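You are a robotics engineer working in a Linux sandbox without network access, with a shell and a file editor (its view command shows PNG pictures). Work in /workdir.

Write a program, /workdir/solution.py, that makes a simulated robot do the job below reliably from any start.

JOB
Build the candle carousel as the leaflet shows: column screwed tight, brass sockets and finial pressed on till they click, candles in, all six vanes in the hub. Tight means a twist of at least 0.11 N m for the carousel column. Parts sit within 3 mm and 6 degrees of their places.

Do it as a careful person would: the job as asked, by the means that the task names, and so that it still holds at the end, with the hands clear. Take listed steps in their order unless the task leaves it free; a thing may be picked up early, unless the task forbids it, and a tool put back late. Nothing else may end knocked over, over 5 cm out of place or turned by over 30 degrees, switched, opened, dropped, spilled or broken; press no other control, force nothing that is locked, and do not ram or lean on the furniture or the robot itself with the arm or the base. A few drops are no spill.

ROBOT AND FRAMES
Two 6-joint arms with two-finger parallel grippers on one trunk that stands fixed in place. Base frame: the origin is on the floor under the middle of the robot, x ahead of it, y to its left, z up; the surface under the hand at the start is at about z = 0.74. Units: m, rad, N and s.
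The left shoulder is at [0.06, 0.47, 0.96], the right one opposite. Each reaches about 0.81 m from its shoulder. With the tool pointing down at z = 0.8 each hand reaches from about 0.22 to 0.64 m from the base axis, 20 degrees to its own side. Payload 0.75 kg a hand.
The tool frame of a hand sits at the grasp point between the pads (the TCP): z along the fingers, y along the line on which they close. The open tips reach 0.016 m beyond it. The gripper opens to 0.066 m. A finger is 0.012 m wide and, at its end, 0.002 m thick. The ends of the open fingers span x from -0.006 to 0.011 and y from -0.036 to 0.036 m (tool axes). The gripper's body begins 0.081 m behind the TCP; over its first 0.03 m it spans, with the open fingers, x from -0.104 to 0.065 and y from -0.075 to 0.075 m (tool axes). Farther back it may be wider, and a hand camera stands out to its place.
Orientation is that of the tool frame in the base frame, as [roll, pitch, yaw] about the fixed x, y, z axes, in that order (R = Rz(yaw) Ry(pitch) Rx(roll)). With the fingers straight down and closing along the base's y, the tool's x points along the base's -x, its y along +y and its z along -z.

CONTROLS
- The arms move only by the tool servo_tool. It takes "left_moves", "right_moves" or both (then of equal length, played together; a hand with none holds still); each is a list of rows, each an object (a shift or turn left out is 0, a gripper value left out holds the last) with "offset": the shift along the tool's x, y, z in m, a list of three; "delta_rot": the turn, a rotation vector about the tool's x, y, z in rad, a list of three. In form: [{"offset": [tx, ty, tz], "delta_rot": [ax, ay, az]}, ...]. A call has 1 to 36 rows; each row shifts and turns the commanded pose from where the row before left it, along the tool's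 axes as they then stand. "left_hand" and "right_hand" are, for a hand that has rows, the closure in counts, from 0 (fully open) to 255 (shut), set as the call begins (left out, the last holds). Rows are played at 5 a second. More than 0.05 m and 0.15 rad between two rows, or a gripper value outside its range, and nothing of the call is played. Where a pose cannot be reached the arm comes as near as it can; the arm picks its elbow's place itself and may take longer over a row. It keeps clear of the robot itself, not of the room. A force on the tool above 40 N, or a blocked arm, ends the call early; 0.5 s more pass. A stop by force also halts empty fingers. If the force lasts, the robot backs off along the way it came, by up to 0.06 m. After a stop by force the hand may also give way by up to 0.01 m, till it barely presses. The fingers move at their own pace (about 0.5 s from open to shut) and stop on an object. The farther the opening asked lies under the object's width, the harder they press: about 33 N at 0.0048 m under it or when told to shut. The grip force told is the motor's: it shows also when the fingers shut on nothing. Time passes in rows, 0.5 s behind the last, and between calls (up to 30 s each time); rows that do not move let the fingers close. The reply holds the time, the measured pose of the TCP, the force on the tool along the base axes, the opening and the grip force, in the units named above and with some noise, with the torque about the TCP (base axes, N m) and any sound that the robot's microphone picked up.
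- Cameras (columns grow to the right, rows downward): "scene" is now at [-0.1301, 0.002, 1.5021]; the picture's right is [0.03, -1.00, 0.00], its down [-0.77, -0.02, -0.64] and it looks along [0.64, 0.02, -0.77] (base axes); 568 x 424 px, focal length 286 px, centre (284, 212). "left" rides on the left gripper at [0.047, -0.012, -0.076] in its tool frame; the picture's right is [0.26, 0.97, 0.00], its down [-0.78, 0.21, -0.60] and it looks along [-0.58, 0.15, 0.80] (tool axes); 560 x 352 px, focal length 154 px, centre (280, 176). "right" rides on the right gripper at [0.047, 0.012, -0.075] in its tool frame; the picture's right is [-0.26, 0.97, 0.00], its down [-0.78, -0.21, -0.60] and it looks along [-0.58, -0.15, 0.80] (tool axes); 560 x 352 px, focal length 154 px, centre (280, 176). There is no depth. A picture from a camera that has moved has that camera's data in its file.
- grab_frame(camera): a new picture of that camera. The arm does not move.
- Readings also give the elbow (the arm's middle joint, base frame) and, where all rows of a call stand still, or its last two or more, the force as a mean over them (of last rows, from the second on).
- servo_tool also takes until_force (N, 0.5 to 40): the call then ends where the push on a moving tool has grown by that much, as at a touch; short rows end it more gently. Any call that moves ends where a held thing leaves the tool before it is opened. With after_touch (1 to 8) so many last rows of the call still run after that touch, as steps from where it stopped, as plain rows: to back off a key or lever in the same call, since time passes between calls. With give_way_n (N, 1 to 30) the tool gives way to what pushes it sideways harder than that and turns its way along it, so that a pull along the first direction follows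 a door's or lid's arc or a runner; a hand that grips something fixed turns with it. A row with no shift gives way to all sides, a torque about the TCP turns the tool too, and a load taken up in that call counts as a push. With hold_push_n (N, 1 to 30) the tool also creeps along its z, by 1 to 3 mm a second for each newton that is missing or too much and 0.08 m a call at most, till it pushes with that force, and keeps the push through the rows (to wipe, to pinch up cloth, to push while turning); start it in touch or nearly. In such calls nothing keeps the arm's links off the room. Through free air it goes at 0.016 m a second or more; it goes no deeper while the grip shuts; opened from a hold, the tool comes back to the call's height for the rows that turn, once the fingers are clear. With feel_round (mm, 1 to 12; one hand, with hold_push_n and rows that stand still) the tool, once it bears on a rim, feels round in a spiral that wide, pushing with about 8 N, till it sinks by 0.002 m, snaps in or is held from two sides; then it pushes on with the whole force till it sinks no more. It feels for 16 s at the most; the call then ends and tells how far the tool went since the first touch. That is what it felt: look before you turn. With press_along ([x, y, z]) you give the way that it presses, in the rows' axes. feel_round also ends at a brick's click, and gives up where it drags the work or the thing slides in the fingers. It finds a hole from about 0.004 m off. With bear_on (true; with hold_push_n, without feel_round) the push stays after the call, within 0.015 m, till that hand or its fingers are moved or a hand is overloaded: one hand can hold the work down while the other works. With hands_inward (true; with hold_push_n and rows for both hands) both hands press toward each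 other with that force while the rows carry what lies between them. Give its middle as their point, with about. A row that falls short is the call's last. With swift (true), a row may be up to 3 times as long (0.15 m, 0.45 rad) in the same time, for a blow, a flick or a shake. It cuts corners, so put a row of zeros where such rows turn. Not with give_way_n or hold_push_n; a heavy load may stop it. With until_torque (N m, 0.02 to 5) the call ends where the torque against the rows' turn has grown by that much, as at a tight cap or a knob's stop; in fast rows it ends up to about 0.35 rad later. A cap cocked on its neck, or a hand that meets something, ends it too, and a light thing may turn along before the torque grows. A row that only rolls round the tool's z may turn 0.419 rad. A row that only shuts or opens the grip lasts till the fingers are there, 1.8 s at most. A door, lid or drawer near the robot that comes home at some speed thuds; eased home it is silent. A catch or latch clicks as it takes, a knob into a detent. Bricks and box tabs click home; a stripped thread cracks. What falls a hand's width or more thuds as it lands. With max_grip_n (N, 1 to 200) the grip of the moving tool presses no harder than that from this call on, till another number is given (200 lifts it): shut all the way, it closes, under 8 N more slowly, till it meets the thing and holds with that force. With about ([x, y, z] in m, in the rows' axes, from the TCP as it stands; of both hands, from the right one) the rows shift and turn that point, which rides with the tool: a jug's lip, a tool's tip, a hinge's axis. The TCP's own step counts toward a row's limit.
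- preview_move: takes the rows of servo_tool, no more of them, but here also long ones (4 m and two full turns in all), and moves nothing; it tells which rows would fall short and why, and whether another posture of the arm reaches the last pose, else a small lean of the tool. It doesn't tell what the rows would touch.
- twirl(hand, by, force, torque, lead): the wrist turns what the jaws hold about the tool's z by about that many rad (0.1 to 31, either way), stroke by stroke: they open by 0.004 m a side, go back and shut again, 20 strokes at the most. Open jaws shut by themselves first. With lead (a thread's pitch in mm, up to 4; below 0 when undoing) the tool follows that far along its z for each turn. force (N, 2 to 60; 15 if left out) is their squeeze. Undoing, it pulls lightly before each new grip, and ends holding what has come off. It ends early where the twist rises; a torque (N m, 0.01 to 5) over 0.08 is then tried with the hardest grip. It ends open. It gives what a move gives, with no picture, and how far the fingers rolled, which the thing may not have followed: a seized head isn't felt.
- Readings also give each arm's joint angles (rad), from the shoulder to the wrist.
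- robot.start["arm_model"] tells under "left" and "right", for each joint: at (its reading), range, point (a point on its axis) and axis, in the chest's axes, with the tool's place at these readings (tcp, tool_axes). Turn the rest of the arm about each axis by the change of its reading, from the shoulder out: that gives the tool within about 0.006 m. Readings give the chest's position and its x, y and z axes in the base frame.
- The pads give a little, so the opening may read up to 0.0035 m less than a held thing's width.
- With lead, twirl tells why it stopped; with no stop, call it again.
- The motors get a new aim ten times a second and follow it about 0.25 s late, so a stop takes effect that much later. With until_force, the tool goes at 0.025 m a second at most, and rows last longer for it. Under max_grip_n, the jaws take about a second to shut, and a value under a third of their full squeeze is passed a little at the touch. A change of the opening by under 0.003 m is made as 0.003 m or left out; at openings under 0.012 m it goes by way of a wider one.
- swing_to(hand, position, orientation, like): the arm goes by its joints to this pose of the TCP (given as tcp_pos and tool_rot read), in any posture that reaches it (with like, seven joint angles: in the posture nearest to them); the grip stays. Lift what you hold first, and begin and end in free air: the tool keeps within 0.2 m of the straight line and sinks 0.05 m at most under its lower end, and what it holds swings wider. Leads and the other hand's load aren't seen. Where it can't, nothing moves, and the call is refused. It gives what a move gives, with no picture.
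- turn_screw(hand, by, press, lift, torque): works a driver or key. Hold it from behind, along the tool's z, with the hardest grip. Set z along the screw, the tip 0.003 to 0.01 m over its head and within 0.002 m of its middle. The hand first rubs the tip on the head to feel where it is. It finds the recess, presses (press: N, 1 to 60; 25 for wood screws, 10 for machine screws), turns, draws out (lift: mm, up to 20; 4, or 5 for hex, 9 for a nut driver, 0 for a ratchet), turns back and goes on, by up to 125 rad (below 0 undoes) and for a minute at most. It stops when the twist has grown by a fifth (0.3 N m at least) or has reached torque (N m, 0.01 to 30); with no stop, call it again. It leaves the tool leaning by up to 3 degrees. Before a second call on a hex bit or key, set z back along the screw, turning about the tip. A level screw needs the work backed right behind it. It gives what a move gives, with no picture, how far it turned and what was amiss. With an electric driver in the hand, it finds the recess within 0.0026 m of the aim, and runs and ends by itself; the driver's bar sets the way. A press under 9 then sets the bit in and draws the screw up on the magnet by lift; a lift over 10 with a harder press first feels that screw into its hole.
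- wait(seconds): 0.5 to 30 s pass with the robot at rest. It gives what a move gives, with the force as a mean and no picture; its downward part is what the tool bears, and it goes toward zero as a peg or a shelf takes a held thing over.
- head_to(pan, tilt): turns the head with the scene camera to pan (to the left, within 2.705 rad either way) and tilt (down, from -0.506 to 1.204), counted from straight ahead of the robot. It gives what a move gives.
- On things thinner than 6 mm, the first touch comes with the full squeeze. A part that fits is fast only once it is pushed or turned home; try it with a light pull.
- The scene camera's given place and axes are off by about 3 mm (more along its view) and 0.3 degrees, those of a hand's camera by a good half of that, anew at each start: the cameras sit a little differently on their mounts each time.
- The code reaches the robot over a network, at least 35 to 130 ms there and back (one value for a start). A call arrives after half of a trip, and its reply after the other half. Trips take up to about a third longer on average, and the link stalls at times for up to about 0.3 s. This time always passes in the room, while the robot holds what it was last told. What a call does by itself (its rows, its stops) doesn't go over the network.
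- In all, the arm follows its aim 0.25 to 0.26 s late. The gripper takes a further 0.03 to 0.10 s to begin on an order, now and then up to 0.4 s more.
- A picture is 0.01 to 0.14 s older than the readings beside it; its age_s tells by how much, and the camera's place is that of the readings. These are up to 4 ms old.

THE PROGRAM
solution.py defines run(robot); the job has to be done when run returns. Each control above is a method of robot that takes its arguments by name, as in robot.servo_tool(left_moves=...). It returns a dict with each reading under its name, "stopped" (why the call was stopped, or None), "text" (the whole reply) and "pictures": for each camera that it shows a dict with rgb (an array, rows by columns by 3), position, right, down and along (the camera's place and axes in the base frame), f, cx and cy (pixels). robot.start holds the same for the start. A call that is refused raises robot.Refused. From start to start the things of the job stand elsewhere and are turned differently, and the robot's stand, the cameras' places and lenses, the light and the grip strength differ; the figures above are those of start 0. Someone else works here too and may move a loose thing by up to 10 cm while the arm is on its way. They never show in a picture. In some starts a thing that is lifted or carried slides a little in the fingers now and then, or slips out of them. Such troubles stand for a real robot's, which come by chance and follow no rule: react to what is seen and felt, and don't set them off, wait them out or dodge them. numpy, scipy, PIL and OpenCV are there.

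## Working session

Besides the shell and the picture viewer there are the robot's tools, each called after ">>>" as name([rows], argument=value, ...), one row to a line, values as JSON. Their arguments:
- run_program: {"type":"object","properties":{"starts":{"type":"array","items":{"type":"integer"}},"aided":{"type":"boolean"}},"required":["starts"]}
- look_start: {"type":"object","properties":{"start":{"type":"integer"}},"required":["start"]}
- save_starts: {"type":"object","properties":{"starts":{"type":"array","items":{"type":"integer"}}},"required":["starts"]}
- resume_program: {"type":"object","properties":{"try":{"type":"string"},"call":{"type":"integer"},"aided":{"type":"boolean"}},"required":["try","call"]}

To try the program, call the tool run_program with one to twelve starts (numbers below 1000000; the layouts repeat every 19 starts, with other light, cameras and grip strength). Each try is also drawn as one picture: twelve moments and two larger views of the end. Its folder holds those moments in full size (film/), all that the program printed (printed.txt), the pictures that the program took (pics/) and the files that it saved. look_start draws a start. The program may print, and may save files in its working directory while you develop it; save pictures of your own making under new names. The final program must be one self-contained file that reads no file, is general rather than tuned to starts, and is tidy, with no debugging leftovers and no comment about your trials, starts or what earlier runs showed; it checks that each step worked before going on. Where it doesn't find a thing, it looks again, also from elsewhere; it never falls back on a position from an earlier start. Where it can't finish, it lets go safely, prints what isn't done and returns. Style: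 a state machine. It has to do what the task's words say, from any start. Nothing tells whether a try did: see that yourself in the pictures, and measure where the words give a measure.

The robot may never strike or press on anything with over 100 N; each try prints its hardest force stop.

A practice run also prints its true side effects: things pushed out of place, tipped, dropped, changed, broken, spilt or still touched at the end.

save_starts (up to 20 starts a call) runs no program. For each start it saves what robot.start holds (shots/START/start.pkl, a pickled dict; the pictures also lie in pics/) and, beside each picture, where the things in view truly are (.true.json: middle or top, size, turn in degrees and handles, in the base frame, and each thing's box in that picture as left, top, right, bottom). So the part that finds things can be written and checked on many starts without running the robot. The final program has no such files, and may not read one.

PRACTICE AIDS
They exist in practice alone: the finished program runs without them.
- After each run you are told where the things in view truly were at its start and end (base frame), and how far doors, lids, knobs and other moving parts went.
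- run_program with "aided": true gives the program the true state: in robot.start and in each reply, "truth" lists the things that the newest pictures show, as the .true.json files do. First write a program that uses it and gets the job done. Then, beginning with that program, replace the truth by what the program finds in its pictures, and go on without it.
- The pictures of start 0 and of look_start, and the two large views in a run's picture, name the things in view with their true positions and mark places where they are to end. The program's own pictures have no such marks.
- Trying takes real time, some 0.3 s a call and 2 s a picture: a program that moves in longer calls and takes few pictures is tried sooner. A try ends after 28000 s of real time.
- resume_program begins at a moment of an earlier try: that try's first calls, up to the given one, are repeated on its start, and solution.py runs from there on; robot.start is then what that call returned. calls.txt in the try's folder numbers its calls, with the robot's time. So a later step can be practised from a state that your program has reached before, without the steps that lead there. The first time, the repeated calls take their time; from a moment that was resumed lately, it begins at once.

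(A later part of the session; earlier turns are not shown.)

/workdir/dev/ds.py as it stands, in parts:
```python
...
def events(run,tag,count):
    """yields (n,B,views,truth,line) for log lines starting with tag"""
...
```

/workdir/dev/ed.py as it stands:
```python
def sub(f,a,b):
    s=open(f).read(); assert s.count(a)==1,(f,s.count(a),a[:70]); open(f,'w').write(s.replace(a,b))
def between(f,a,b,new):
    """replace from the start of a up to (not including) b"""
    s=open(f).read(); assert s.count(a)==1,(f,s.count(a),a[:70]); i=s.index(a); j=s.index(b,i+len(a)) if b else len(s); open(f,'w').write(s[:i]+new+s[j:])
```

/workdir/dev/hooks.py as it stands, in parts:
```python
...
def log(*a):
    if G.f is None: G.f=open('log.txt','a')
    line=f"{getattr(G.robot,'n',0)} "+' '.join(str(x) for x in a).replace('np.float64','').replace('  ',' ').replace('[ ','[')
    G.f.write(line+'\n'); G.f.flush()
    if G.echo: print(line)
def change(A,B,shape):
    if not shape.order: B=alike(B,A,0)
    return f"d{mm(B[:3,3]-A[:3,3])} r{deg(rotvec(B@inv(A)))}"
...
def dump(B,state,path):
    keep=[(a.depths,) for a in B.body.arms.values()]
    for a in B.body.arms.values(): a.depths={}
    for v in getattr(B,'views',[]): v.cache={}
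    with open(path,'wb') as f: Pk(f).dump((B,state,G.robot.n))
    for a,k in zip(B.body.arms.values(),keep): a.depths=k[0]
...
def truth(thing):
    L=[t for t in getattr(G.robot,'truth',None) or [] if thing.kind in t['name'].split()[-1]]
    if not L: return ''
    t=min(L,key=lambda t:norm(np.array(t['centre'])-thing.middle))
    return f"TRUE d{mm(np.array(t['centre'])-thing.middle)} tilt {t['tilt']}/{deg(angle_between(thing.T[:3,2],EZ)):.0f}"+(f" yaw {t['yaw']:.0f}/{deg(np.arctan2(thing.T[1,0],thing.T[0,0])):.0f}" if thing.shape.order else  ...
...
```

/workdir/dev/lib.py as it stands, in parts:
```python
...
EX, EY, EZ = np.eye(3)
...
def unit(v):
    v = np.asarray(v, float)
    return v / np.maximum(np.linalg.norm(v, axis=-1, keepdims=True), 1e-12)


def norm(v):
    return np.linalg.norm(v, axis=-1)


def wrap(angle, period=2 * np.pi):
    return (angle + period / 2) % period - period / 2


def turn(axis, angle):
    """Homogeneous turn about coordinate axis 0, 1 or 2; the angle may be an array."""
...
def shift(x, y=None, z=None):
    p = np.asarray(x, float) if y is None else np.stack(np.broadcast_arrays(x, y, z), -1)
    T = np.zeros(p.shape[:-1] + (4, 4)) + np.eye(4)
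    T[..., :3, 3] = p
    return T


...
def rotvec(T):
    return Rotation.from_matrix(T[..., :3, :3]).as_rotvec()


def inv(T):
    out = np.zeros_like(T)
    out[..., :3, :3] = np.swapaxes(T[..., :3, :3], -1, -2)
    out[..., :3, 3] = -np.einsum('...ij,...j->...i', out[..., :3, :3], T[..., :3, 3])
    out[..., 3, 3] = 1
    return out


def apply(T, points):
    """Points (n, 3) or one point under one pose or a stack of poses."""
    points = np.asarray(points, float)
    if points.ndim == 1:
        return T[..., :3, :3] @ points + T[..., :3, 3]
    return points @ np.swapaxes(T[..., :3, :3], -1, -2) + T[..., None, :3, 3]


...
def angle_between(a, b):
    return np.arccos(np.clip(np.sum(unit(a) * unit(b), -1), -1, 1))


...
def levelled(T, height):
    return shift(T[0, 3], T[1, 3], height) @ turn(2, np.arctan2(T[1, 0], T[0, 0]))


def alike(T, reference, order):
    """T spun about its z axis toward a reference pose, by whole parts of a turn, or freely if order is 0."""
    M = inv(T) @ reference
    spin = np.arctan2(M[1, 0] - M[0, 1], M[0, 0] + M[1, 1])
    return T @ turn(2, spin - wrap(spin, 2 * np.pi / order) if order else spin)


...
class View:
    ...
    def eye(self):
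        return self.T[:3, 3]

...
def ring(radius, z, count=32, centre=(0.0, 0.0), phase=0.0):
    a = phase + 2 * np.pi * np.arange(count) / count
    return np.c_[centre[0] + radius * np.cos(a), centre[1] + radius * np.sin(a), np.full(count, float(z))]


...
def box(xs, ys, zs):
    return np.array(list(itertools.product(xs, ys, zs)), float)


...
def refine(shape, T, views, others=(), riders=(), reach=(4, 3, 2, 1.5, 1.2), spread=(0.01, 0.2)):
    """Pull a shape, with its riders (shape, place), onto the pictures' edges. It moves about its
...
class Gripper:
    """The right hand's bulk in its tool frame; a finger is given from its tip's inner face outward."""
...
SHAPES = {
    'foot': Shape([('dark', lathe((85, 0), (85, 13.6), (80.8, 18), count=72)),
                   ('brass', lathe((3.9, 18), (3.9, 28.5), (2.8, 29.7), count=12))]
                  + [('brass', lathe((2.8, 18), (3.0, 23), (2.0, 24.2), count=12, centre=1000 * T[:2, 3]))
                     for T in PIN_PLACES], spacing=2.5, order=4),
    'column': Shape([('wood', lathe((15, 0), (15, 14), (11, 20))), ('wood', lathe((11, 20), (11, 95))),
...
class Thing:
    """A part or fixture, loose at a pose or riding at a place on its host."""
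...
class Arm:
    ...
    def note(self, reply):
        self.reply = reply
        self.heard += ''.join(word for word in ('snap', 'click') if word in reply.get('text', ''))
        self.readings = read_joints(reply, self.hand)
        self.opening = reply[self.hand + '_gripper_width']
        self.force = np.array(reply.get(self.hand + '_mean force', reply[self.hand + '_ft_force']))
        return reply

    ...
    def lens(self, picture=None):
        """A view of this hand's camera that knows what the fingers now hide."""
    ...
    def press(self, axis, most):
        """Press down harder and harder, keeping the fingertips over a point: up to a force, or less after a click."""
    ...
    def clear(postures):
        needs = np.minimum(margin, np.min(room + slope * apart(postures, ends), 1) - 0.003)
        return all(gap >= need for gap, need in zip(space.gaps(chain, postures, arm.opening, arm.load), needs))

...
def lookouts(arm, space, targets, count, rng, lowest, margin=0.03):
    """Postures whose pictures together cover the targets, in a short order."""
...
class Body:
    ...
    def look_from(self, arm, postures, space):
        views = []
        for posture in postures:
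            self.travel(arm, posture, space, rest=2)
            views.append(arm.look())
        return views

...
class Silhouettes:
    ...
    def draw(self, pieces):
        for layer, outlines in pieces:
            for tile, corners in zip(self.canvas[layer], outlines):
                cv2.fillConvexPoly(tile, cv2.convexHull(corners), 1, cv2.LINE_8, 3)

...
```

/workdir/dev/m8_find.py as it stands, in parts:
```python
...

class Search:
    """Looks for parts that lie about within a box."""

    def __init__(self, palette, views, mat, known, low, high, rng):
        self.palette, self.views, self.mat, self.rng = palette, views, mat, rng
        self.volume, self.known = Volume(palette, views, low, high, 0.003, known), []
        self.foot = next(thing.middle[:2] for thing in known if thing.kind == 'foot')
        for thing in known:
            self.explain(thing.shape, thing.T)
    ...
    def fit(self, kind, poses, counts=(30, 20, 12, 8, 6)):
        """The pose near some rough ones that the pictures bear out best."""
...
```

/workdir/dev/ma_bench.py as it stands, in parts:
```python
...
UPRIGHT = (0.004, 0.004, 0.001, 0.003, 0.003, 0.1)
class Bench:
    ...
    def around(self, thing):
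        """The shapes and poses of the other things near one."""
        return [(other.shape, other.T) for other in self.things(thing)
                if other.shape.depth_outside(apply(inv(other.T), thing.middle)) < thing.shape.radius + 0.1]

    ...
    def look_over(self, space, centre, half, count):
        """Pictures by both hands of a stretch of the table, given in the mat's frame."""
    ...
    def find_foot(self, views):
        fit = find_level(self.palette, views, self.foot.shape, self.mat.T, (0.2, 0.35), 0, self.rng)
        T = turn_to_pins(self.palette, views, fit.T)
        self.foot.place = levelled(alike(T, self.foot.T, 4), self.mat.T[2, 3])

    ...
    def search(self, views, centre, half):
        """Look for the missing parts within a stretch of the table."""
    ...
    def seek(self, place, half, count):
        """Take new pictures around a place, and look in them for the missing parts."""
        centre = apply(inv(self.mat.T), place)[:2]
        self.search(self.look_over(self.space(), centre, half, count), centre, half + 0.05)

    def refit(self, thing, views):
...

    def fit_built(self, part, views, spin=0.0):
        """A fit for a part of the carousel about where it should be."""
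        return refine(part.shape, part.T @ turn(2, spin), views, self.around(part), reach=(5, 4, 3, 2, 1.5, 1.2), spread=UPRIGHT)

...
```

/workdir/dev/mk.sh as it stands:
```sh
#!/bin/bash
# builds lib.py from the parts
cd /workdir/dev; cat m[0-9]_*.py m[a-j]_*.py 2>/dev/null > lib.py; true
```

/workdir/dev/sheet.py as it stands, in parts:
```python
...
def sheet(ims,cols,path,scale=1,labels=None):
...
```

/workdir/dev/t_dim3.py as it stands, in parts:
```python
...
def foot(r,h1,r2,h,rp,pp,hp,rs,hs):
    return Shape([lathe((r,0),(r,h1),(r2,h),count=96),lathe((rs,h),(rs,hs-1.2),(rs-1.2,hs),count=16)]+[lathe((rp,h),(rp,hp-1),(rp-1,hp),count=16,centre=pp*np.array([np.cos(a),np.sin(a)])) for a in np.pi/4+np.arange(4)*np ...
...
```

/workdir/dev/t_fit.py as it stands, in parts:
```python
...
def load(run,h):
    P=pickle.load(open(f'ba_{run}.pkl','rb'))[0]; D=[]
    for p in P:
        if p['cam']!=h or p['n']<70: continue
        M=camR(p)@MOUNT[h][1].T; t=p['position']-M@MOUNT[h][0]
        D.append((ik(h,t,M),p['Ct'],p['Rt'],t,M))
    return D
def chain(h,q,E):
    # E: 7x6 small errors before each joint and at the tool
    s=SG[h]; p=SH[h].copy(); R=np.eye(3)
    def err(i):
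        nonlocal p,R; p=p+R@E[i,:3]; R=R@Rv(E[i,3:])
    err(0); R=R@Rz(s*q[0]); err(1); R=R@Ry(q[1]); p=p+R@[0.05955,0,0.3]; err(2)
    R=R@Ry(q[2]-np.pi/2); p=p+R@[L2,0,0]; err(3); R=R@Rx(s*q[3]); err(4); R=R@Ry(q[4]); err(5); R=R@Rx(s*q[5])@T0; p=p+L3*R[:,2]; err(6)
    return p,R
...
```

```bash
cd /workdir/dev; cat > t_x.py <<'E'
from ds import *
SL=np.vstack([shift(Gripper.TIP-.004*EZ)@turn(1,np.radians([-30,-24,-18,-14,-10,-6,-3,3,6,10,14,18,24,30]))@shift(.004*EZ-Gripper.TIP),shift(np.vstack([ring(r,0,8) for r in(.003,.006,.01)])[:,[0,2,1]])])
for s in (20,23,25,26,28,30,31,33):
  out=[]
  for n,B,views,tr,line in events(f'036_start{s}','held',1):
    arm=B.arm
    if B.state!='mount' or not arm.load: continue
    shape,held=arm.load; lens=copy.copy(views[0]); lens.T,lens.hiders=arm.seat,[]
    f=lambda T:refine(shape,T,[lens],reach=(4,3,2,1.5,1.2),spread=(0.001,0.0001,0.001,0.003,0.02,0.003))
    t0=time.time(); a=f(held); fs=[f(S@held) for S in SL]; b=max(fs,key=lambda x:x.score)
    out.append(f'{B.part.kind[:2]}{a.score*100:.0f}')
    if b.score>a.score+.04:
        pad=apply(inv(held),Gripper.TIP); print('  ',s,n,B.part.kind,round(a.score,2),round(b.score,2),round(a.seen),round(b.seen),'pad',mm(apply(b.T,pad)-Gripper.TIP),'pitch',deg(rotvec(b.T@inv(held))[1]),f'{time.time()-t0:.1f}s')
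  print(s,' '.join(out))
E
python3 t_x.py
```

```text
   20 395 socket 0.54 0.63 80 81 pad [ 0.2 -0.  -0.6] pitch -5.9 0.3s
   20 439 socket 0.54 0.66 77 79 pad [ 0.  -0.  -0.6] pitch -5.9 0.3s
   20 480 socket 0.61 0.66 79 80 pad [ 0.  -0.1 -0.1] pitch -3.2 0.3s
   20 562 socket 0.47 0.54 73 78 pad [-0.7 -0.1 -0.8] pitch -9.8 0.3s
   20 602 candle 0.55 0.65 60 61 pad [ 1.2 -0.  -2.6] pitch -0.8 0.2s
   20 685 candle 0.37 0.44 58 53 pad [ 1.6 -0.   0.3] pitch -4.7 0.2s
   20 691 candle 0.38 0.61 59 53 pad [ 2.  -0.1 -0.5] pitch -4.9 0.2s
   20 728 candle 0.33 0.6 62 58 pad [-0.5 -0.1 -1.4] pitch -4.0 0.2s
   20 734 candle 0.31 0.61 60 58 pad [-0.7 -0.1 -1.2] pitch -4.2 0.2s
   20 873 vane 0.62 0.67 67 66 pad [ 1.5 -0.  -2.3] pitch 0.4 0.2s
   20 1355 vane 0.58 0.65 45 48 pad [ 2.6 -0.  -2.2] pitch 0.1 0.2s
20 co48 co57 co56 co63 co60 co64 co62 so54 so57 so54 so57 so61 so63 so67 so47 ca55 ca66 ca71 ca68 ca37 ca38 ca33 ca31 hu72 hu69 va67 va62 va59 va53 va63 va56 va70 va60 va60 va52 va67 va60 va62 va59 va68 va56 va68 va58
   23 483 vane 0.43 0.63 52 54 pad [-0.4  0.   0.1] pitch -5.8 0.2s
   23 489 vane 0.39 0.57 52 56 pad [-0.4 -0.1  0.1] pitch -6.0 0.2s
   23 525 vane 0.44 0.57 53 56 pad [-0.6 -0.   0.2] pitch -5.5 0.2s
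   23 531 vane 0.43 0.52 52 56 pad [-0.6 -0.   0.5] pitch -5.6 0.2s
   23 874 vane 0.04 0.19 55 48 pad [ 2.3  0.  -0.3] pitch 24.3 0.2s
   23 893 vane 0.38 0.52 55 56 pad [-0.2  0.  -0.5] pitch -6.8 0.2s
   23 919 vane 0.39 0.49 54 54 pad [-0.2  0.   0.1] pitch -6.7 0.2s
   23 1004 vane 0.19 0.5 53 49 pad [ 1.2  0.1 -0.7] pitch 15.0 0.2s
   23 1081 vane 0.14 0.49 54 38 pad [ 1.   0.1 -1.4] pitch 30.7 0.2s
   23 1096 vane 0.17 0.44 55 65 pad [-1.9 -0.  -1.5] pitch -31.3 0.2s
23 co64 co71 hu78 hu75 va61 va51 va54 va61 va43 va39 va44 va43 va59 va54 va48 va54 va58 va57 va4 va38 va44 va39 va44 va19 va14 va17
   25 431 socket 0.56 0.68 80 80 pad [-0.4  0.   0.2] pitch -5.9 0.3s
   25 609 candle 0.44 0.68 61 62 pad [-1.1  0.   0.2] pitch 2.4 0.2s
   25 615 candle 0.55 0.69 61 62 pad [-1.1 -0.   0.1] pitch 2.2 0.2s
   25 786 vane 0.27 0.55 36 41 pad [-0.4  0.1  0.6] pitch -6.6 0.2s
   25 792 vane 0.36 0.62 38 41 pad [-0.5  0.1  0.5] pitch -6.4 0.2s
   25 890 vane 0.62 0.71 37 39 pad [-0.   0.   0.1] pitch -2.1 0.2s
25 co51 co53 so72 so63 so66 so71 so67 so56 so68 so68 ca74 ca77 ca65 ca78 ca44 ca55 ca77 ca74 hu75 hu68 va27 va36 va62 va55 va59 va66
   26 218 column 0.31 0.38 77 81 pad [ 0.5  0.2 -3.1] pitch 0.6 0.4s
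   26 514 vane 0.6 0.65 48 46 pad [-4.3  0.   4. ] pitch -0.9 0.2s
   26 520 vane 0.24 0.39 48 48 pad [-0.4  0.   5.8] pitch 0.2 0.2s
   26 582 vane 0.53 0.64 48 46 pad [-4.4  0.   4.4] pitch -1.0 0.2s
   26 814 vane 0.38 0.59 53 53 pad [ 3.7  0.  -4.7] pitch -0.7 0.2s
   26 821 vane 0.41 0.53 53 54 pad [ 4.2  0.  -5.1] pitch -0.1 0.2s
   26 836 vane 0.49 0.56 55 54 pad [ 6.1 -0.  -7.2] pitch -0.2 0.2s
   26 891 vane 0.34 0.52 46 46 pad [-0.2  0.   5.6] pitch 0.6 0.2s
   26 909 vane 0.37 0.51 46 46 pad [0.1 0.1 6.3] pitch -0.0 0.2s
   26 1078 vane 0.45 0.69 42 38 pad [ 0.   0.  -0.5] pitch 9.7 0.2s
   26 1084 vane 0.37 0.62 42 38 pad [ 0.1  0.1 -0.1] pitch 9.6 0.2s
   26 1086 vane 0.37 0.7 42 38 pad [ 0.1  0.1 -0.2] pitch 9.7 0.2s
   26 1130 vane 0.56 0.63 42 42 pad [-0.1  0.1  0.6] pitch 2.7 0.2s
   26 1151 vane 0.62 0.67 43 42 pad [-1.3  0.1  2.6] pitch -0.8 0.2s
   26 1157 vane 0.5 0.55 42 41 pad [-1.4  0.   2.5] pitch -0.5 0.2s
   26 1171 vane 0.49 0.63 42 42 pad [0.2 0.1 0.3] pitch 3.4 0.2s
26 co31 co38 hu69 hu66 va65 va59 va60 va24 va53 va44 va70 va69 va64 va64 va38 va41 va49 va66 va34 va37 va62 va69 va45 va37 va37 va63 va69 va66 va70 va56 va62 va50 va49
   28 126 column 0.33 0.38 92 94 pad [-0.6 -0.1 -2.2] pitch -0.9 0.5s
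   28 712 vane 0.32 0.52 46 45 pad [0.2 0.  0.3] pitch 5.0 0.2s
   28 718 vane 0.42 0.57 46 44 pad [0.1 0.  0.6] pitch 5.1 0.2s
   28 771 vane 0.39 0.64 46 45 pad [-0.2  0.   0.5] pitch 8.7 0.2s
28 co33 co54 hu80 hu79 va62 va45 va64 va58 va62 va53 va53 va50 va32 va42 va39 va68 va55 va53 va56 va65 va59 va53 va70 va72 va60 va59 va59 fi77 fi77
   30 233 column 0.15 0.52 48 52 pad [-0.5 -0.  -0.1] pitch -3.4 0.4s
   30 293 column 0.22 0.55 48 52 pad [ 0.1 -0.  -0.9] pitch -2.9 0.4s
   30 342 column 0.22 0.43 48 52 pad [-0.7 -0.1 -0.5] pitch -6.3 0.4s
   30 480 column 0.12 0.44 46 53 pad [-0.5 -0.1  0.1] pitch -6.2 0.4s
   30 521 column 0.63 0.7 96 98 pad [ 0.1  0.  -0.1] pitch 2.7 0.4s
   30 540 column 0.59 0.73 96 98 pad [0.1 0.  0.3] pitch 3.1 0.4s
   30 801 column 0.19 0.42 53 51 pad [-0.2  0.   0.3] pitch -6.0 0.4s
   30 848 column 0.41 0.71 96 97 pad [ 0.5 -0.1  0.7] pitch 3.7 0.5s
   30 862 column 0.25 0.63 97 95 pad [1.  0.1 1.9] pitch 9.0 0.5s
30 co56 co55 co15 co22 co22 co59 co52 co55 co55 co12 co66 co63 co59 co66 co65 co58 co59 co33 co34 co19 co66 co68 co41 co25
31 co70 co73 hu78 hu75 va73 va61 va74 va58 va73 va59 va73 va54 va62 va63
   33 510 socket 0.62 0.69 76 77 pad [-0.7  0.   0.5] pitch -3.0 0.3s
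   33 546 socket 0.56 0.63 78 78 pad [ 0.   0.  -0.1] pitch -3.3 0.3s
   33 552 socket 0.57 0.62 78 77 pad [-0.1 -0.  -0.8] pitch -10.0 0.3s
   33 710 candle 0.11 0.6 59 53 pad [-1.1 -0.1 -0.8] pitch -9.9 0.2s
33 co64 co69 so65 so63 so59 so63 so67 so62 so56 so57 ca72 ca75 ca64 ca68 ca73 ca74 ca11 ca70 ca75 ca73 ca75
```

```bash
cd /workdir/dev; cat > t_x.py <<'E'
from ds import *
D=[]
for s in (20,23,25,26,28,30,31,33):
  for n,B,views,tr,line in events(f'036_start{s}','held',1):
    arm=B.arm
    if B.state!='mount' or not arm.load: continue
    shape,held=arm.load; lens=copy.copy(views[0]); lens.T,lens.hiders=arm.seat,[]
    L=[t for t in tr if B.part.kind in t['name'].split()[-1]]; c=apply(arm.T@held,shape.middle)
    t=min(L,key=lambda t:norm(t['centre']-c)) if L else None
    if t and norm(t['centre']-c)>.04: t=None
    D.append((s,n,B.part.kind,held,lens,arm.T,t))
pickle.dump(D,open('/tmp/held.pkl','wb'))
E
python3 t_x.py; cat > t_held.py <<'E'
from ds import *
D=pickle.load(open('/tmp/held.pkl','rb'))
PAD=Gripper.TIP-.004*EZ
SL=np.vstack([shift(PAD)@turn(1,np.radians([-30,-24,-18,-14,-10,-6,-3,3,6,10,14,18,24,30]))@shift(-PAD),shift(np.vstack([ring(r,0,8) for r in(.003,.006,.01)])[:,[0,2,1]])])
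for s,n,kind,held,lens,T,t in D:
    if s not in (20,26,25) or not t or kind in('hub','column'): continue
    shape=SHAPES[kind]
    f=lambda T:refine(shape,T,[lens],reach=(4,3,2,1.5,1.2),spread=(0.001,0.0001,0.001,0.003,0.02,0.003))
    a=f(held); b=max([f(S@held) for S in SL],key=lambda x:x.score); pad=apply(inv(held),Gripper.TIP)
    d=lambda x:f"{x.score:.2f} d{mm(t['centre']-apply(T@x.T,shape.middle)).round()} t{deg(angle_between((T@x.T)[:3,2],EZ)):.0f}"
    if b.score>a.score+.04 or s==26: print(s,n,kind[:2],'true',t['tilt'],'g',(-T[2,:3]).round(1),d(a),*(['|',d(b),mm(apply(b.T,pad)-Gripper.TIP)[::2],deg(rotvec(b.T@inv(held))[1])] if b.score>a.score+.04 else []))
E
python3 t_held.py | sed 's/  */ /g; s/\[ /[/g; s/\. / /g; s/\.\]/]/g'
```

```text
20 395 so true 1 g [-0 -0 1] 0.54 d[0 9 2] t1 | 0.63 d[0 9 2] t6 [0.2 -0.6] -5.9
20 439 so true 0 g [-0 -0 1] 0.54 d[3 8 3] t1 | 0.66 d[3 8 3] t6 [0 -0.6] -5.9
20 562 so true 2 g [-0 0 1] 0.47 d[1 5 2] t0 | 0.54 d[2 5 1] t9 [-0.7 -0.8] -9.8
20 602 ca true 1 g [0 -0 1] 0.55 d[3 8 0] t2 | 0.65 d[3 8 -2] t2 [1.2 -2.6] -0.8
20 685 ca true 5 g [-0 0 1] 0.37 d[1 9 1] t1 | 0.44 d[3 8 1] t6 [1.6 0.3] -4.7
20 691 ca true 3 g [-0 -0 1] 0.38 d[-0 4 -0] t0 | 0.61 d[-1 7 -1] t5 [2 -0.5] -4.9
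20 728 ca true 3 g [-0 -0 1] 0.33 d[5 10 3] t1 | 0.60 d[4 10 2] t4 [-0.5 -1.4] -4.0
20 734 ca true 2 g [-0 -0 1] 0.31 d[-1 6 2] t1 | 0.61 d[-0 6 1] t4 [-0.7 -1.2] -4.2
20 873 va true 2 g [0.1 0 1 ] 0.62 d[-2 6 -2] t2 | 0.67 d[-3 6 -3] t2 [1.5 -2.3] 0.4
20 1355 va true 4 g [-0.1 0 1 ] 0.58 d[-1 6 -2] t4 | 0.65 d[-3 5 -3] t4 [2.6 -2.2] 0.1
25 431 so true 0 g [0 0 1] 0.56 d[-2 -2 2] t1 | 0.68 d[-2 -1 2] t6 [-0.4 0.2] -5.9
25 609 ca true 1 g [0 -0 1] 0.44 d[-2 -1 1] t0 | 0.68 d[-3 -2 1] t2 [-1.1 0.2] 2.4
25 615 ca true 2 g [0 0 1] 0.55 d[-2 -2 1] t1 | 0.69 d[-2 -2 1] t2 [-1.1 0.1] 2.2
25 786 va true 2 g [0.5 0 0.9] 0.27 d[-2 -2 4] t2 | 0.55 d[-2 -2 1] t3 [-0.4 0.6] -6.6
25 792 va true 3 g [0.5 0 0.9] 0.36 d[-2 -3 3] t2 | 0.62 d[-2 -3 0] t4 [-0.5 0.5] -6.4
25 890 va true 36 g [0.1 0.6 0.8] 0.62 d[-1 -2 1] t35 | 0.71 d[-1 -2 1] t34 [-0 0.1] -2.1
26 426 va true 35 g [-0 0.5 0.8] 0.65 d[-5 -4 4] t34
26 432 va true 4 g [0.1 0 1 ] 0.59 d[-5 -6 3] t3
26 514 va true 34 g [-0.2 0.5 0.8] 0.60 d[-6 -5 3] t34 | 0.65 d[-6 -9 6] t34 [-4.3 4 ] -0.9
26 520 va true 7 g [-0.1 0 1 ] 0.24 d[-7 -4 -0] t3 | 0.39 d[-7 -4 5] t3 [-0.4 5.8] 0.2
26 582 va true 33 g [-0.2 0.5 0.8] 0.53 d[-5 -4 3] t34 | 0.64 d[-3 -7 6] t33 [-4.4 4.4] -1.0
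26 588 va true 3 g [-0 -0 1] 0.44 d[-6 -5 3] t2
26 670 va true 36 g [0.3 0.6 0.8] 0.70 d[-6 -4 2] t35
26 672 va true 35 g [0.3 0.5 0.8] 0.69 d[-7 -5 2] t34
26 693 va true 36 g [0.3 0.6 0.8] 0.64 d[-6 -5 2] t35
26 699 va true 4 g [0.4 -0 0.9] 0.64 d[-8 -4 1] t3
26 814 va true 31 g [0.6 -0.5 0.7] 0.38 d[-2 -4 0] t31 | 0.59 d[-7 -6 -0] t31 [3.7 -4.7] -0.7
26 821 va true 2 g [0.5 -0 0.8] 0.41 d[-10 -1 -2] t1 | 0.53 d[-7 -6 -4] t2 [4.2 -5.1] -0.1
26 836 va true 30 g [0.6 -0.5 0.7] 0.49 d[-5 -1 -0] t30 | 0.56 d[-6 8 -1] t30 [6.1 -7.2] -0.2
26 885 va true 32 g [-0 0.5 0.9] 0.66 d[-6 -4 3] t31
26 891 va true 8 g [0.1 -0 1 ] 0.34 d[-5 -5 -0] t3 | 0.52 d[-5 -6 5] t4 [-0.2 5.6] 0.6
26 909 va true 8 g [0.1 0 1 ] 0.37 d[-6 -4 -0] t3 | 0.51 d[-5 -4 5] t3 [0.1 6.3] -0.0
26 999 va true 32 g [0.1 0.5 0.9] 0.62 d[-6 -5 2] t31
26 1005 va true 4 g [0.3 0 1 ] 0.69 d[-8 -4 1] t3
26 1078 va true 14 g [0.3 -0 1 ] 0.45 d[-8 -2 -5] t3 | 0.69 d[-8 -3 1] t13 [0 -0.5] 9.7
26 1084 va true 13 g [0.3 0 1 ] 0.37 d[-5 -7 -3] t3 | 0.62 d[-5 -6 3] t13 [0.1 -0.1] 9.6
26 1086 va true 35 g [0.1 0.5 0.9] 0.37 d[-4 -6 -2] t31 | 0.70 d[-6 -4 3] t35 [0.1 -0.2] 9.7
26 1110 va true 36 g [0.1 0.5 0.8] 0.63 d[-5 -4 3] t35
26 1116 va true 4 g [0.3 -0 1 ] 0.69 d[-8 -3 1] t3
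26 1122 va true 3 g [0.3 0 1 ] 0.66 d[-5 -5 2] t3
26 1128 va true 4 g [0.3 -0 1 ] 0.70 d[-8 -4 1] t3
26 1130 va true 35 g [0.1 0.6 0.8] 0.56 d[-6 -4 3] t35 | 0.63 d[-7 -3 4] t36 [-0.1 0.6] 2.7
26 1151 va true 34 g [0.1 0.5 0.8] 0.62 d[-6 -4 2] t35 | 0.67 d[-7 -6 3] t34 [-1.3 2.6] -0.8
26 1157 va true 3 g [0.3 0 1 ] 0.50 d[-7 -6 1] t3 | 0.55 d[-8 -7 2] t2 [-1.4 2.5] -0.5
26 1171 va true 36 g [0.1 0.5 0.8] 0.49 d[-6 -5 0] t34 | 0.63 d[-7 -5 2] t36 [0.2 0.3] 3.4
```

```bash
cd /workdir/dev; cat > t_x.py <<'E'
from ds import *
D=pickle.load(open('/tmp/held.pkl','rb'))
PAD=Gripper.TIP-.004*EZ; ims=[]
for s,n,kind,held,lens,T,t in D:
    if (s,n) not in ((26,520),(26,891),(26,821),(26,885),(20,439),(20,734)): continue
    shape=SHAPES[kind]
    f=lambda T:refine(shape,T,[lens],reach=(4,3,2,1.5,1.2),spread=(0.001,0.0001,0.001,0.003,0.02,0.003))
    A=np.arange(-10,11,2); fs=[f(shift(PAD)@turn(1,np.radians(a))@shift(-PAD)@held) for a in A]
    print(s,n,[(int(deg(rotvec(x.T@inv(held))[1])),int(100*x.score)) for x in fs])
    b=max(fs,key=lambda x:x.score); ims.append(draw(lens,[(shape,held),(shape,b.T)],2,None,90) if kind!='socket' else draw(lens,[(shape,held),(shape,b.T)],4,None,45))
sheet(ims,3,'/workdir/v/a.png')
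E
python3 t_x.py
```

```text
20 439 [(-9, 57), (-7, 62), (-5, 66), (-4, 62), (-2, 60), (0, 54), (1, 52), (3, 55), (5, 55), (7, 53), (9, 52)]
20 734 [(-8, 35), (-7, 49), (-5, 59), (-4, 60), (-3, 58), (-1, 30), (1, 27), (3, 17), (6, 12), (7, 12), (9, 11)]
26 520 [(-10, 19), (-8, 20), (-6, 20), (-4, 19), (-2, 21), (0, 24), (2, 28), (3, 34), (5, 27), (7, 27), (9, 23)]
26 821 [(-10, 20), (-8, 20), (-5, 19), (-3, 10), (0, 18), (0, 40), (1, 41), (3, 18), (5, 16), (7, 17), (10, 15)]
26 885 [(-9, 31), (-7, 33), (-5, 36), (-3, 39), (0, 63), (0, 66), (0, 62), (3, 46), (5, 43), (7, 37), (9, 31)]
26 891 [(-9, 39), (-8, 39), (-6, 35), (-4, 36), (-2, 38), (0, 33), (2, 36), (3, 42), (4, 40), (7, 21), (9, 20)]
```

View /workdir/v/a.png

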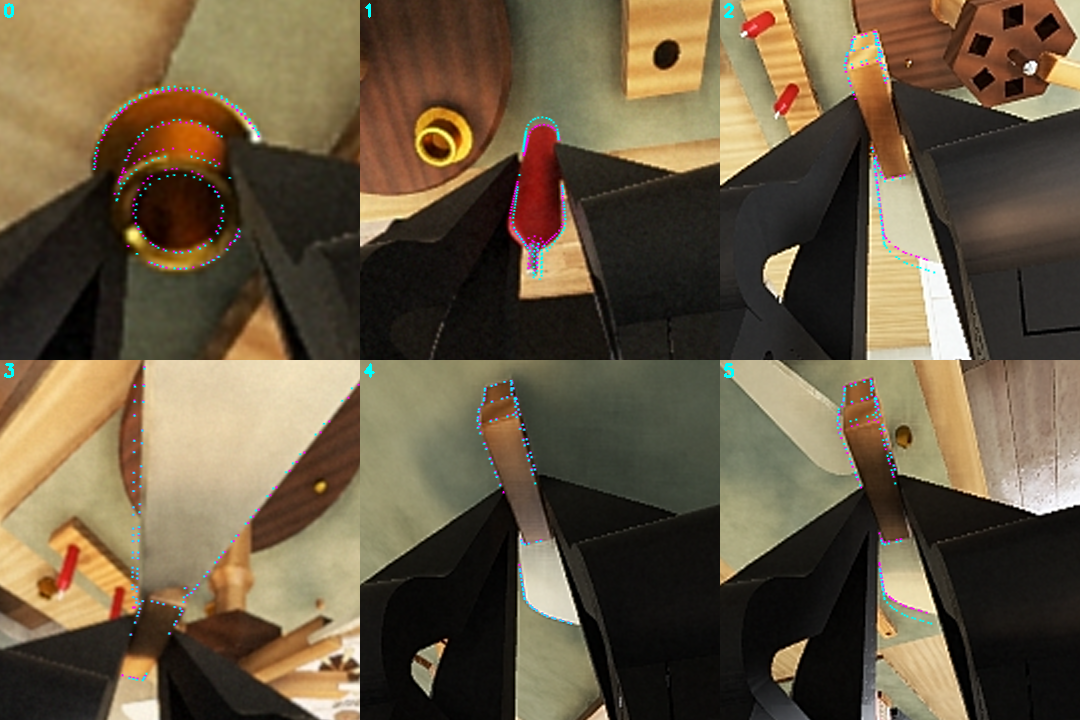

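```bash
cd /workdir/dev; python3 - <<'E'
from ed import *
sub('m8_find.py',"class Search:",'''def find_held(shape, held, lens, down):
    """A fit for a part between the fingers (tool's frame), which may have slid, most likely downward, or pivoted there."""
    def fit_from(T):
        return refine(shape, T, [lens], reach=(4, 3, 2, 1.5, 1.2), spread=(0.001, 0.0001, 0.001, 0.003, 0.02, 0.003))

    def worth(fit):
        slide = apply(fit.T @ inv(held), pads) - pads
        return fit.score - 10 * abs(slide @ down) - 35 * norm(np.cross(slide, down)) - 0.2 * norm(rotvec(fit.T @ inv(held)))

    pads, down = Gripper.TIP - 0.004 * EZ, unit(down * [1, 0, 1])
    pivots = shift(pads) @ turn(1, np.radians(np.outer((-1, 1), (3, 6, 10, 14, 18, 24, 30)).ravel())) @ shift(-pads)
    slides = shift(box((-0.006, -0.003, 0, 0.002, 0.004, 0.006, 0.009), (-0.003, 0, 0.003), (0,)) @ [down, np.cross(down, EY), EY])
    best, margin = fit_from(held), 0.04 if shape.radius > 0.03 else 0.14
    for _ in range(3):
        other = max(map(fit_from, np.vstack([pivots, slides]) @ best.T), key=worth)
        if worth(other) < worth(best) + margin:
            break
        best, margin = other, 0.02
    return best


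class Search:''')
E
./mk.sh; cat > t_held.py <<'E'
from ds import *
D=pickle.load(open('/tmp/held.pkl','rb'))
for s,n,kind,held,lens,T,t in D:
    if not t: continue
    shape=SHAPES[kind]
    a=refine(shape,held,[lens],reach=(4,3,2,1.5,1.2),spread=(0.001,0.0001,0.001,0.003,0.02,0.003))
    b=find_held(shape,held,lens,-T[2,:3]); pad=apply(inv(held),Gripper.TIP)
    d=lambda x:f"{x.score:.2f} d{mm(t['centre']-apply(T@x.T,shape.middle)).round()} t{deg(angle_between((T@x.T)[:3,2],EZ)):.0f}"
    if b.score>a.score+.01 or a.score<.42: print(s,n,kind[:2],'true',t['tilt'],d(a),*(['|',d(b),mm(apply(b.T,pad)-Gripper.TIP)[::2],deg(rotvec(b.T@inv(held))[1])] if b.score>a.score+.01 else []))
E
python3 t_held.py | sed 's/  */ /g; s/\[ /[/g; s/\. / /g; s/\.\]/]/g'
```

```text
20 602 ca true 1 0.55 d[3 8 0] t2 | 0.65 d[3 8 -1] t2 [0.7 -1.7] -0.7
20 685 ca true 5 0.37 d[1 9 1] t1
20 691 ca true 3 0.38 d[-0 4 -0] t0 | 0.67 d[-1 7 -1] t5 [2.4 -1.2] -4.9
20 728 ca true 3 0.33 d[5 10 3] t1 | 0.66 d[4 10 1] t4 [-0.3 -1.8] -4.2
20 734 ca true 2 0.31 d[-1 6 2] t1 | 0.71 d[-0 6 -0] t4 [-0.5 -2.3] -4.4
23 483 va true 3 0.43 d[2 5 3] t2 | 0.62 d[2 5 0] t3 [-0.5 0.2] -6.0
23 489 va true 2 0.39 d[2 3 4] t3 | 0.59 d[2 3 1] t3 [-0.5 0.2] -6.1
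23 525 va true 2 0.44 d[1 4 2] t3 | 0.55 d[0 4 -0] t2 [-0.7 0.2] -5.6
23 531 va true 2 0.43 d[1 4 3] t2 | 0.51 d[1 3 1] t3 [-0.8 0.7] -5.8
23 874 va true 54 0.04 d[-14 -6 -22] t3 | 0.21 d[-11 -4 -13] t19 [1.5 -0.3] 16.0
23 893 va true 2 0.38 d[2 3 8] t4 | 0.54 d[2 3 3] t3 [0 -1] -6.5
23 919 va true 3 0.39 d[1 3 6] t3 | 0.50 d[1 3 2] t3 [0.4 -0.2] -6.6
23 1004 va true 22 0.19 d[-2 2 -6] t4 | 0.58 d[1 4 3] t19 [1.2 -1.3] 16.2
23 1081 va true 36 0.14 d[-5 1 -12] t3 | 0.61 d[2 4 2] t35 [1.5 -4.8] 32.0
23 1096 va true 34 0.17 d[11 12 21] t30 | 0.51 d[4 5 3] t34 [-1.3 -2.3] -31.1
25 609 ca true 1 0.44 d[-2 -1 1] t0 | 0.68 d[-3 -2 1] t2 [-1.2 0.3] 2.5
25 615 ca true 2 0.55 d[-2 -2 1] t1 | 0.73 d[-2 -2 1] t2 [-1.1 -0 ] 1.8
25 786 va true 2 0.27 d[-2 -2 4] t2 | 0.64 d[-2 -3 1] t3 [-0.3 0.3] -6.4
25 792 va true 3 0.36 d[-2 -3 3] t2 | 0.65 d[-2 -3 0] t4 [-0.5 0.7] -6.6
25 890 va true 36 0.62 d[-1 -2 1] t35 | 0.73 d[-1 -2 1] t35 [-0 0.2] -1.4
26 218 co true 91 0.31 d[-4 -2 2] t91 | 0.59 d[-5 -2 3] t91 [0.2 -0.4] 0.9
26 224 co true 1 0.38 d[-10 -4 1] t1 | 0.60 d[-11 -3 1] t1 [0.5 -0.9] 0.7
26 520 va true 7 0.24 d[-7 -4 -0] t3 | 0.44 d[-7 -4 2] t6 [-0.1 0.7] 3.4
26 814 va true 31 0.38 d[-2 -4 0] t31 | 0.54 d[-2 -4 1] t31 [0.5 -0.2] -0.8
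26 821 va true 2 0.41 d[-10 -1 -2] t1
26 891 va true 8 0.34 d[-5 -5 -0] t3 | 0.63 d[-5 -5 2] t7 [-0.1 1.6] 3.6
26 909 va true 8 0.37 d[-6 -4 -0] t3 | 0.67 d[-6 -4 2] t7 [-0.2 1.4] 3.4
26 1078 va true 14 0.45 d[-8 -2 -5] t3 | 0.68 d[-8 -3 1] t13 [0.1 -0.6] 9.7
26 1084 va true 13 0.37 d[-5 -7 -3] t3 | 0.62 d[-5 -6 3] t13 [0.1 -0.2] 9.7
26 1086 va true 35 0.37 d[-4 -6 -2] t31 | 0.71 d[-6 -4 3] t35 [0.1 -0.1] 9.7
26 1130 va true 35 0.56 d[-6 -4 3] t35 | 0.65 d[-7 -3 5] t36 [-0.1 0.7] 2.8
26 1151 va true 34 0.62 d[-6 -4 2] t35 | 0.69 d[-6 -5 2] t34 [-0.4 1 ] -0.3
26 1157 va true 3 0.50 d[-7 -6 1] t3 | 0.56 d[-7 -6 1] t3 [-0.2 0.9] -0.2
26 1171 va true 36 0.49 d[-6 -5 0] t34 | 0.66 d[-7 -5 2] t35 [0.1 0.9] 3.1
28 126 co true 91 0.33 d[-0 3 3] t91 | 0.41 d[0 3 1] t90 [-0.3 -0.8] -1.1
28 712 va true 8 0.32 d[-1 3 -3] t3 | 0.52 d[-1 3 -1] t8 [0.2 0.3] 5.0
28 718 va true 8 0.42 d[-3 4 -4] t4 | 0.59 d[-3 4 -1] t8 [0 0.9] 4.8
28 771 va true 33 0.39 d[2 1 -4] t30 | 0.66 d[0 2 -1] t33 [-0.2 0.8] 8.4
30 233 co true 4 0.15 d[3 -2 1] t1 | 0.54 d[2 1 1] t4 [-0.4 -0.2] -3.4
30 293 co true 3 0.22 d[3 -1 2] t1 | 0.54 d[2 1 1] t3 [0.1 -0.8] -2.9
30 342 co true 96 0.22 d[2 -1 -4] t91 | 0.43 d[2 -2 2] t97 [-0.8 -0.4] -6.4
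30 480 co true 95 0.12 d[1 1 -4] t90 | 0.45 d[0 -0 1] t96 [-0.6 0.2] -6.3
30 521 co true 2 0.63 d[3 -1 1] t2 | 0.70 d[3 -0 1] t2 [0.2 0.1] 2.3
30 540 co true 3 0.59 d[3 0 0] t1 | 0.71 d[2 2 0] t3 [0.1 0.3] 3.5
30 693 co true 3 0.33 d[4 -1 1] t1
30 787 co true 3 0.34 d[4 -2 1] t1
30 801 co true 99 0.19 d[-1 -0 -7] t91 | 0.45 d[-0 -0 -1] t97 [0.1 0.2] -6.1
30 848 co true 4 0.41 d[4 -1 0] t1 | 0.73 d[2 1 1] t4 [0.5 0.8] 3.8
30 862 co true 99 0.25 d[-0 0 -9] t91 | 0.66 d[0 -0 0] t99 [1 2.3] 8.7
33 710 ca true 6 0.11 d[1 4 1] t2 | 0.61 d[1 4 0] t8 [-1.1 -0.8] -10.0
33 716 ca true 4 0.70 d[-1 4 -2] t2 | 0.77 d[-0 4 -0] t3 [0.2 2.5] 2.8
```

```bash
cd /workdir/dev; for f in m*_*.py; do echo $f $(diff $f bak/036/$f | grep -c '^[<>]'); done
```

```text
m1_kin.py 1
m2_cal.py 0
m3_shape.py 0
m4_world.py 0
m5_parts.py 0
m6_arm.py 30
m7_way.py 75
m8_find.py 21
m9_plan.py 9
ma_bench.py 0
mb_job.py 0
```

```bash
cd /workdir/dev; python3 - <<'E'
from ed import *
f='ma_bench.py'
sub(f,"""        self.search(self.look_over(self.space(), centre, half, count), centre, half + 0.05)
""","""        views = self.look_over(self.space(), centre, half, count)
        self.refit_mat(views)
        self.search(views, centre, half + 0.05)

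    def refit_mat(self, views):
        fit = refine(self.mat.shape, self.mat.T, views, (), [(SHAPES['racks'], np.eye(4))],
                     reach=(16, 12, 9, 6, 4, 3, 2, 1.5), spread=(0.02, 0.02, 1e-4, 1e-4, 1e-4, 0.05))
        log('mat', round(fit.score, 2), round(fit.seen), change(self.mat.T, fit.T, self.foot.shape))  #dev
        if fit.score > 0.35:
            self.mat.place = levelled(fit.T, self.mat.T[2, 3])
""")
between(f,"    def fit_built(",None,'''    def fit_built(self, part, views, guesses=None):
        """The best fit for a part of the carousel from some guesses; by default, from where it should be."""
        others = self.around(part)
        return max((refine(part.shape, T, views, others, reach=(5, 4, 3, 2, 1.5, 1.2), spread=UPRIGHT)
                    for T in ([part.T] if guesses is None else guesses)), key=lambda fit: fit.score * min(fit.seen, 60))

    def shows(self, slot, views):
        """Whether pictures show a part in a slot. Where they leave doubt, what was thought before holds."""
        fit = self.fit_built(slot, views)
        log('audit', slot.kind, slot in self.built, round(fit.score, 2), round(fit.seen), change(slot.T, fit.T, slot.shape), truth(slot))  #dev
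        if slot in self.built:
            return fit.score > 0.27 or fit.seen < 30
        return fit.score > 0.42 and fit.seen > 30 and norm(fit.T[:3, 3] - slot.T[:3, 3]) < 0.004

    def refit_built(self, part, views):
        """Bring the carousel's pose up to date from close pictures of one of its parts.
        False if they do not show the part, or if it may have turned from one slot to the next."""
        self.foot.place = levelled(self.foot.T, self.mat.T[2, 3])
        guesses = part.T @ turn(2, {'hub': np.linspace(-0.45, 0.45, 7), 'foot': [0, -0.1, 0.1]}.get(part.kind, [0]))
        fit = self.fit_built(part, views, guesses)
        if fit.score < 0.5:
            fit = self.fit_built(part, views, [fit.T, *np.vstack(shift(ring(0.006, 0, 6))[:, None] @ guesses)])
        log('built', part.kind, round(fit.score, 2), round(fit.seen), change(part.T, fit.T, part.shape), truth(Thing(part.kind, fit.T)))  #dev
        note('built', views, [(part.shape, fit.T)])  #dev
        if fit.score < 0.35:
            return False
        spin = inv(part.T) @ alike(part.T, fit.T, 0) if part.shape.order else np.eye(4)
        self.foot.place = shift(fit.T[:3, 3] - part.T[:3, 3]) @ self.foot.T
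        part.place = part.place @ spin
        return norm(rotvec(spin)) < 0.3 or not any(other.host is part for other in self.built)

    def align(self, slot, views):
        """Turn the foot or the hub so that slots like this one line up with a part that is seen on it."""
        host = slot.host
        axis = [(part.shape, part.T) for part in self.built if part.kind in ('column', 'hub')]
        fit = max((refine(slot.shape, T, views, axis, reach=(6, 4, 2.5, 1.5), spread=UPRIGHT)
                   for T in host.T @ turn(2, np.arange(48) * np.pi / 24) @ slot.place), key=lambda fit: fit.score * min(fit.seen, 60))
        seen, due = (np.arctan2(*apply(inv(host.T) @ T, slot.shape.middle)[1::-1]) for T in (fit.T, slot.T))
        log('align', slot.kind, round(fit.score, 2), round(fit.seen), deg(wrap(seen - due, 2 * np.pi / host.shape.order)))  #dev
        if fit.score > 0.38:
            host.place = host.place @ turn(2, wrap(seen - due, 2 * np.pi / host.shape.order))

    def refind_carousel(self):
        """Look for the carousel anew, with the turn of its foot and its hub, and see what is on it."""
        space, centre = self.space(), self.foot.middle
        arm = self.body.busy or min(self.body.arms.values(), key=lambda arm: norm(arm.chain.shoulder - centre))
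        targets = np.vstack([centre + ring(0.1, 0, 8)] + [part.middle for part in self.built])
        self.audit(self.body.look_from(arm, lookouts(arm, space, targets, 6, self.rng, centre[2] + 0.1, 0.028), space))

    def audit(self, views):
        self.refit_mat(views)
        self.find_foot(views)
        begun = {part.kind for part in self.built + [part for part in self.parts if part not in self.built][:1]}
        slots = [slot for slot in self.parts[1:] if slot.kind in begun]
        for slot in {slot.kind: slot for slot in slots}.values():
            if slot.kind == 'hub':
                self.refit_built(slot, views)
            elif slot.kind in ('socket', 'vane'):
                self.align(slot, views)
        there = [self.foot]
        for slot in reversed(slots):
            if slot in there or self.shows(slot, views):
                there += [slot, slot.host]
        self.built = [part for part in self.parts if part in there]
        note('audit', views, [(part.shape, part.T) for part in self.built])  #dev
''')
E
./mk.sh; cat > t_audit.py <<'E'
from ds import *
L=[]; lib.log=lambda *a:L.append(a)
for s in (20,23,25,26,28,33):
  for k,(n,B,views,tr,line) in enumerate(events(f'036_start{s}','audit foot',6)):
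    if k>4 or (s==20 and k<3): continue
    be=B.bench; L.clear(); t0=time.time(); before=list(be.built); be.audit(views)
    out=f'{s} {n} {time.time()-t0:.0f}s '+' '.join(f"{a[0]}:{a[1] if a[0]=='mat' else a[2]}{a[3].split(' r')[0] if a[0]=='mat' else ''}" for a in L if a[0] in('mat','align','built'))
    for h in be.built:
        t=[t for t in tr if h.kind in t['name']]; o=h.shape.order
        if o>1 and t: out+=f" {h.kind} err {(deg(np.arctan2(h.T[1,0],h.T[0,0]))-t[-1]['yaw']+180/o)%(360/o)-180/o:.0f}"
    out+='\n     '+' '.join(f"{a[1][:2].upper() if a[2] else a[1][:2]}{a[3]*100:.0f}" for a in L if a[0]=='audit')
    for p in be.parts[1:]:
        there=any(p.kind in t['name'].split()[-1] and norm(np.array(t['centre'])-p.middle)<.014 for t in tr)
        if there!=(p in be.built): out+=f' WRONG {p.kind} true={there}'
    print(out)
E
python3 t_audit.py
```

```text
20 380 4s mat:0.49d[ 0.3  0.  -0. ] align:0.17 foot err -2
     so14 so9 so15 so9 CO50
23 297 4s mat:0.53d[ 0.2  0.5 -0. ] built:0.1 foot err -1
     hu8 CO56
23 562 4s mat:0.49d[-0.2  0.7  0. ] built:0.52 align:0.62 foot err -1 hub err -0
     VA60 VA63 va11 va9 va61 VA56
23 814 7s mat:0.49d[ 0.1  0.2 -0. ] built:0.43 align:0.69 foot err 1 hub err -0
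     VA47 VA54 va8 va15 va68 VA70
23 867 7s mat:0.51d[ 0.   0.3 -0. ] built:0.43 align:0.67 foot err -0 hub err 24
     VA36 VA44 va24 va11 va43 VA67 WRONG vane true=True
23 887 7s mat:0.54d[-0. -0. -0.] built:0.3 align:0.43 foot err -3 hub err 24
     VA26 VA32 va9 va11 va44 VA26 WRONG vane true=True WRONG vane true=True
25 309 4s mat:0.54d[ 0.  -0.1  0. ] align:0.15 foot err -0
     so14 so14 so13 so12 CO59
25 952 7s mat:0.59d[-0.3  0.2  0. ] align:0.63 built:0.57 align:0.59 foot err -0 hub err -0
     va11 va11 va10 va13 va11 VA60 CA71 CA76 CA73 CA75 WRONG socket true=False
26 367 4s mat:0.52d[ 0.2 -0.  -0. ] built:0.1 foot err 1
     hu9 CO57
26 729 7s mat:0.5d[0.4 0.2 0. ] built:0.46 align:0.62 foot err 1 hub err 0
     VA59 VA62 va47 va13 va13 VA45
26 834 8s mat:0.42d[ 1.4 -0.8 -0. ] built:0.43 align:0.59 foot err 1 hub err 1
     VA44 VA55 va59 va11 va9 VA48
26 903 8s mat:0.49d[ 0.2  0.4 -0. ] built:0.41 align:0.66 foot err 0 hub err 0
     VA65 VA55 va10 va9 va66 VA60
26 1169 8s mat:0.48d[-0.2  0.3 -0. ] built:0.19 align:0.17 foot err -3
     VA10 VA12 va15 va11 VA9 VA9 HU15 CO16
28 306 4s mat:0.44d[-0.2 -0.   0. ] built:0.08 foot err 0
     hu6 CO52
28 1234 8s mat:0.45d[ 0.4  0.  -0. ] built:0.49 align:0.59 foot err -2 hub err -1
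     FI51 VA57 VA61 VA55 VA53 VA55 VA55 WRONG finial true=False
33 363 4s mat:0.55d[ 0.1  0.3 -0. ] align:0.15 foot err -1
     so13 so13 so12 so11 CO54
33 729 4s mat:0.57d[-13.5   0.9  -0. ] align:0.71 foot err 0
     ca18 CA63 CA69 CA63 SO71 CO48 WRONG socket true=False
33 748 4s mat:0.53d[-13.5   1.2  -0. ] align:0.71 foot err 0
     SO71 so62 so52 so58 CO52 WRONG socket true=False WRONG candle true=True WRONG candle true=True WRONG candle true=True
33 767 4s mat:0.17d[-5.8  0.3 -0. ] align:0.7 foot err 0
     SO70 so62 so60 so62 CO50 WRONG socket true=False WRONG candle true=True WRONG candle true=True WRONG candle true=True
```

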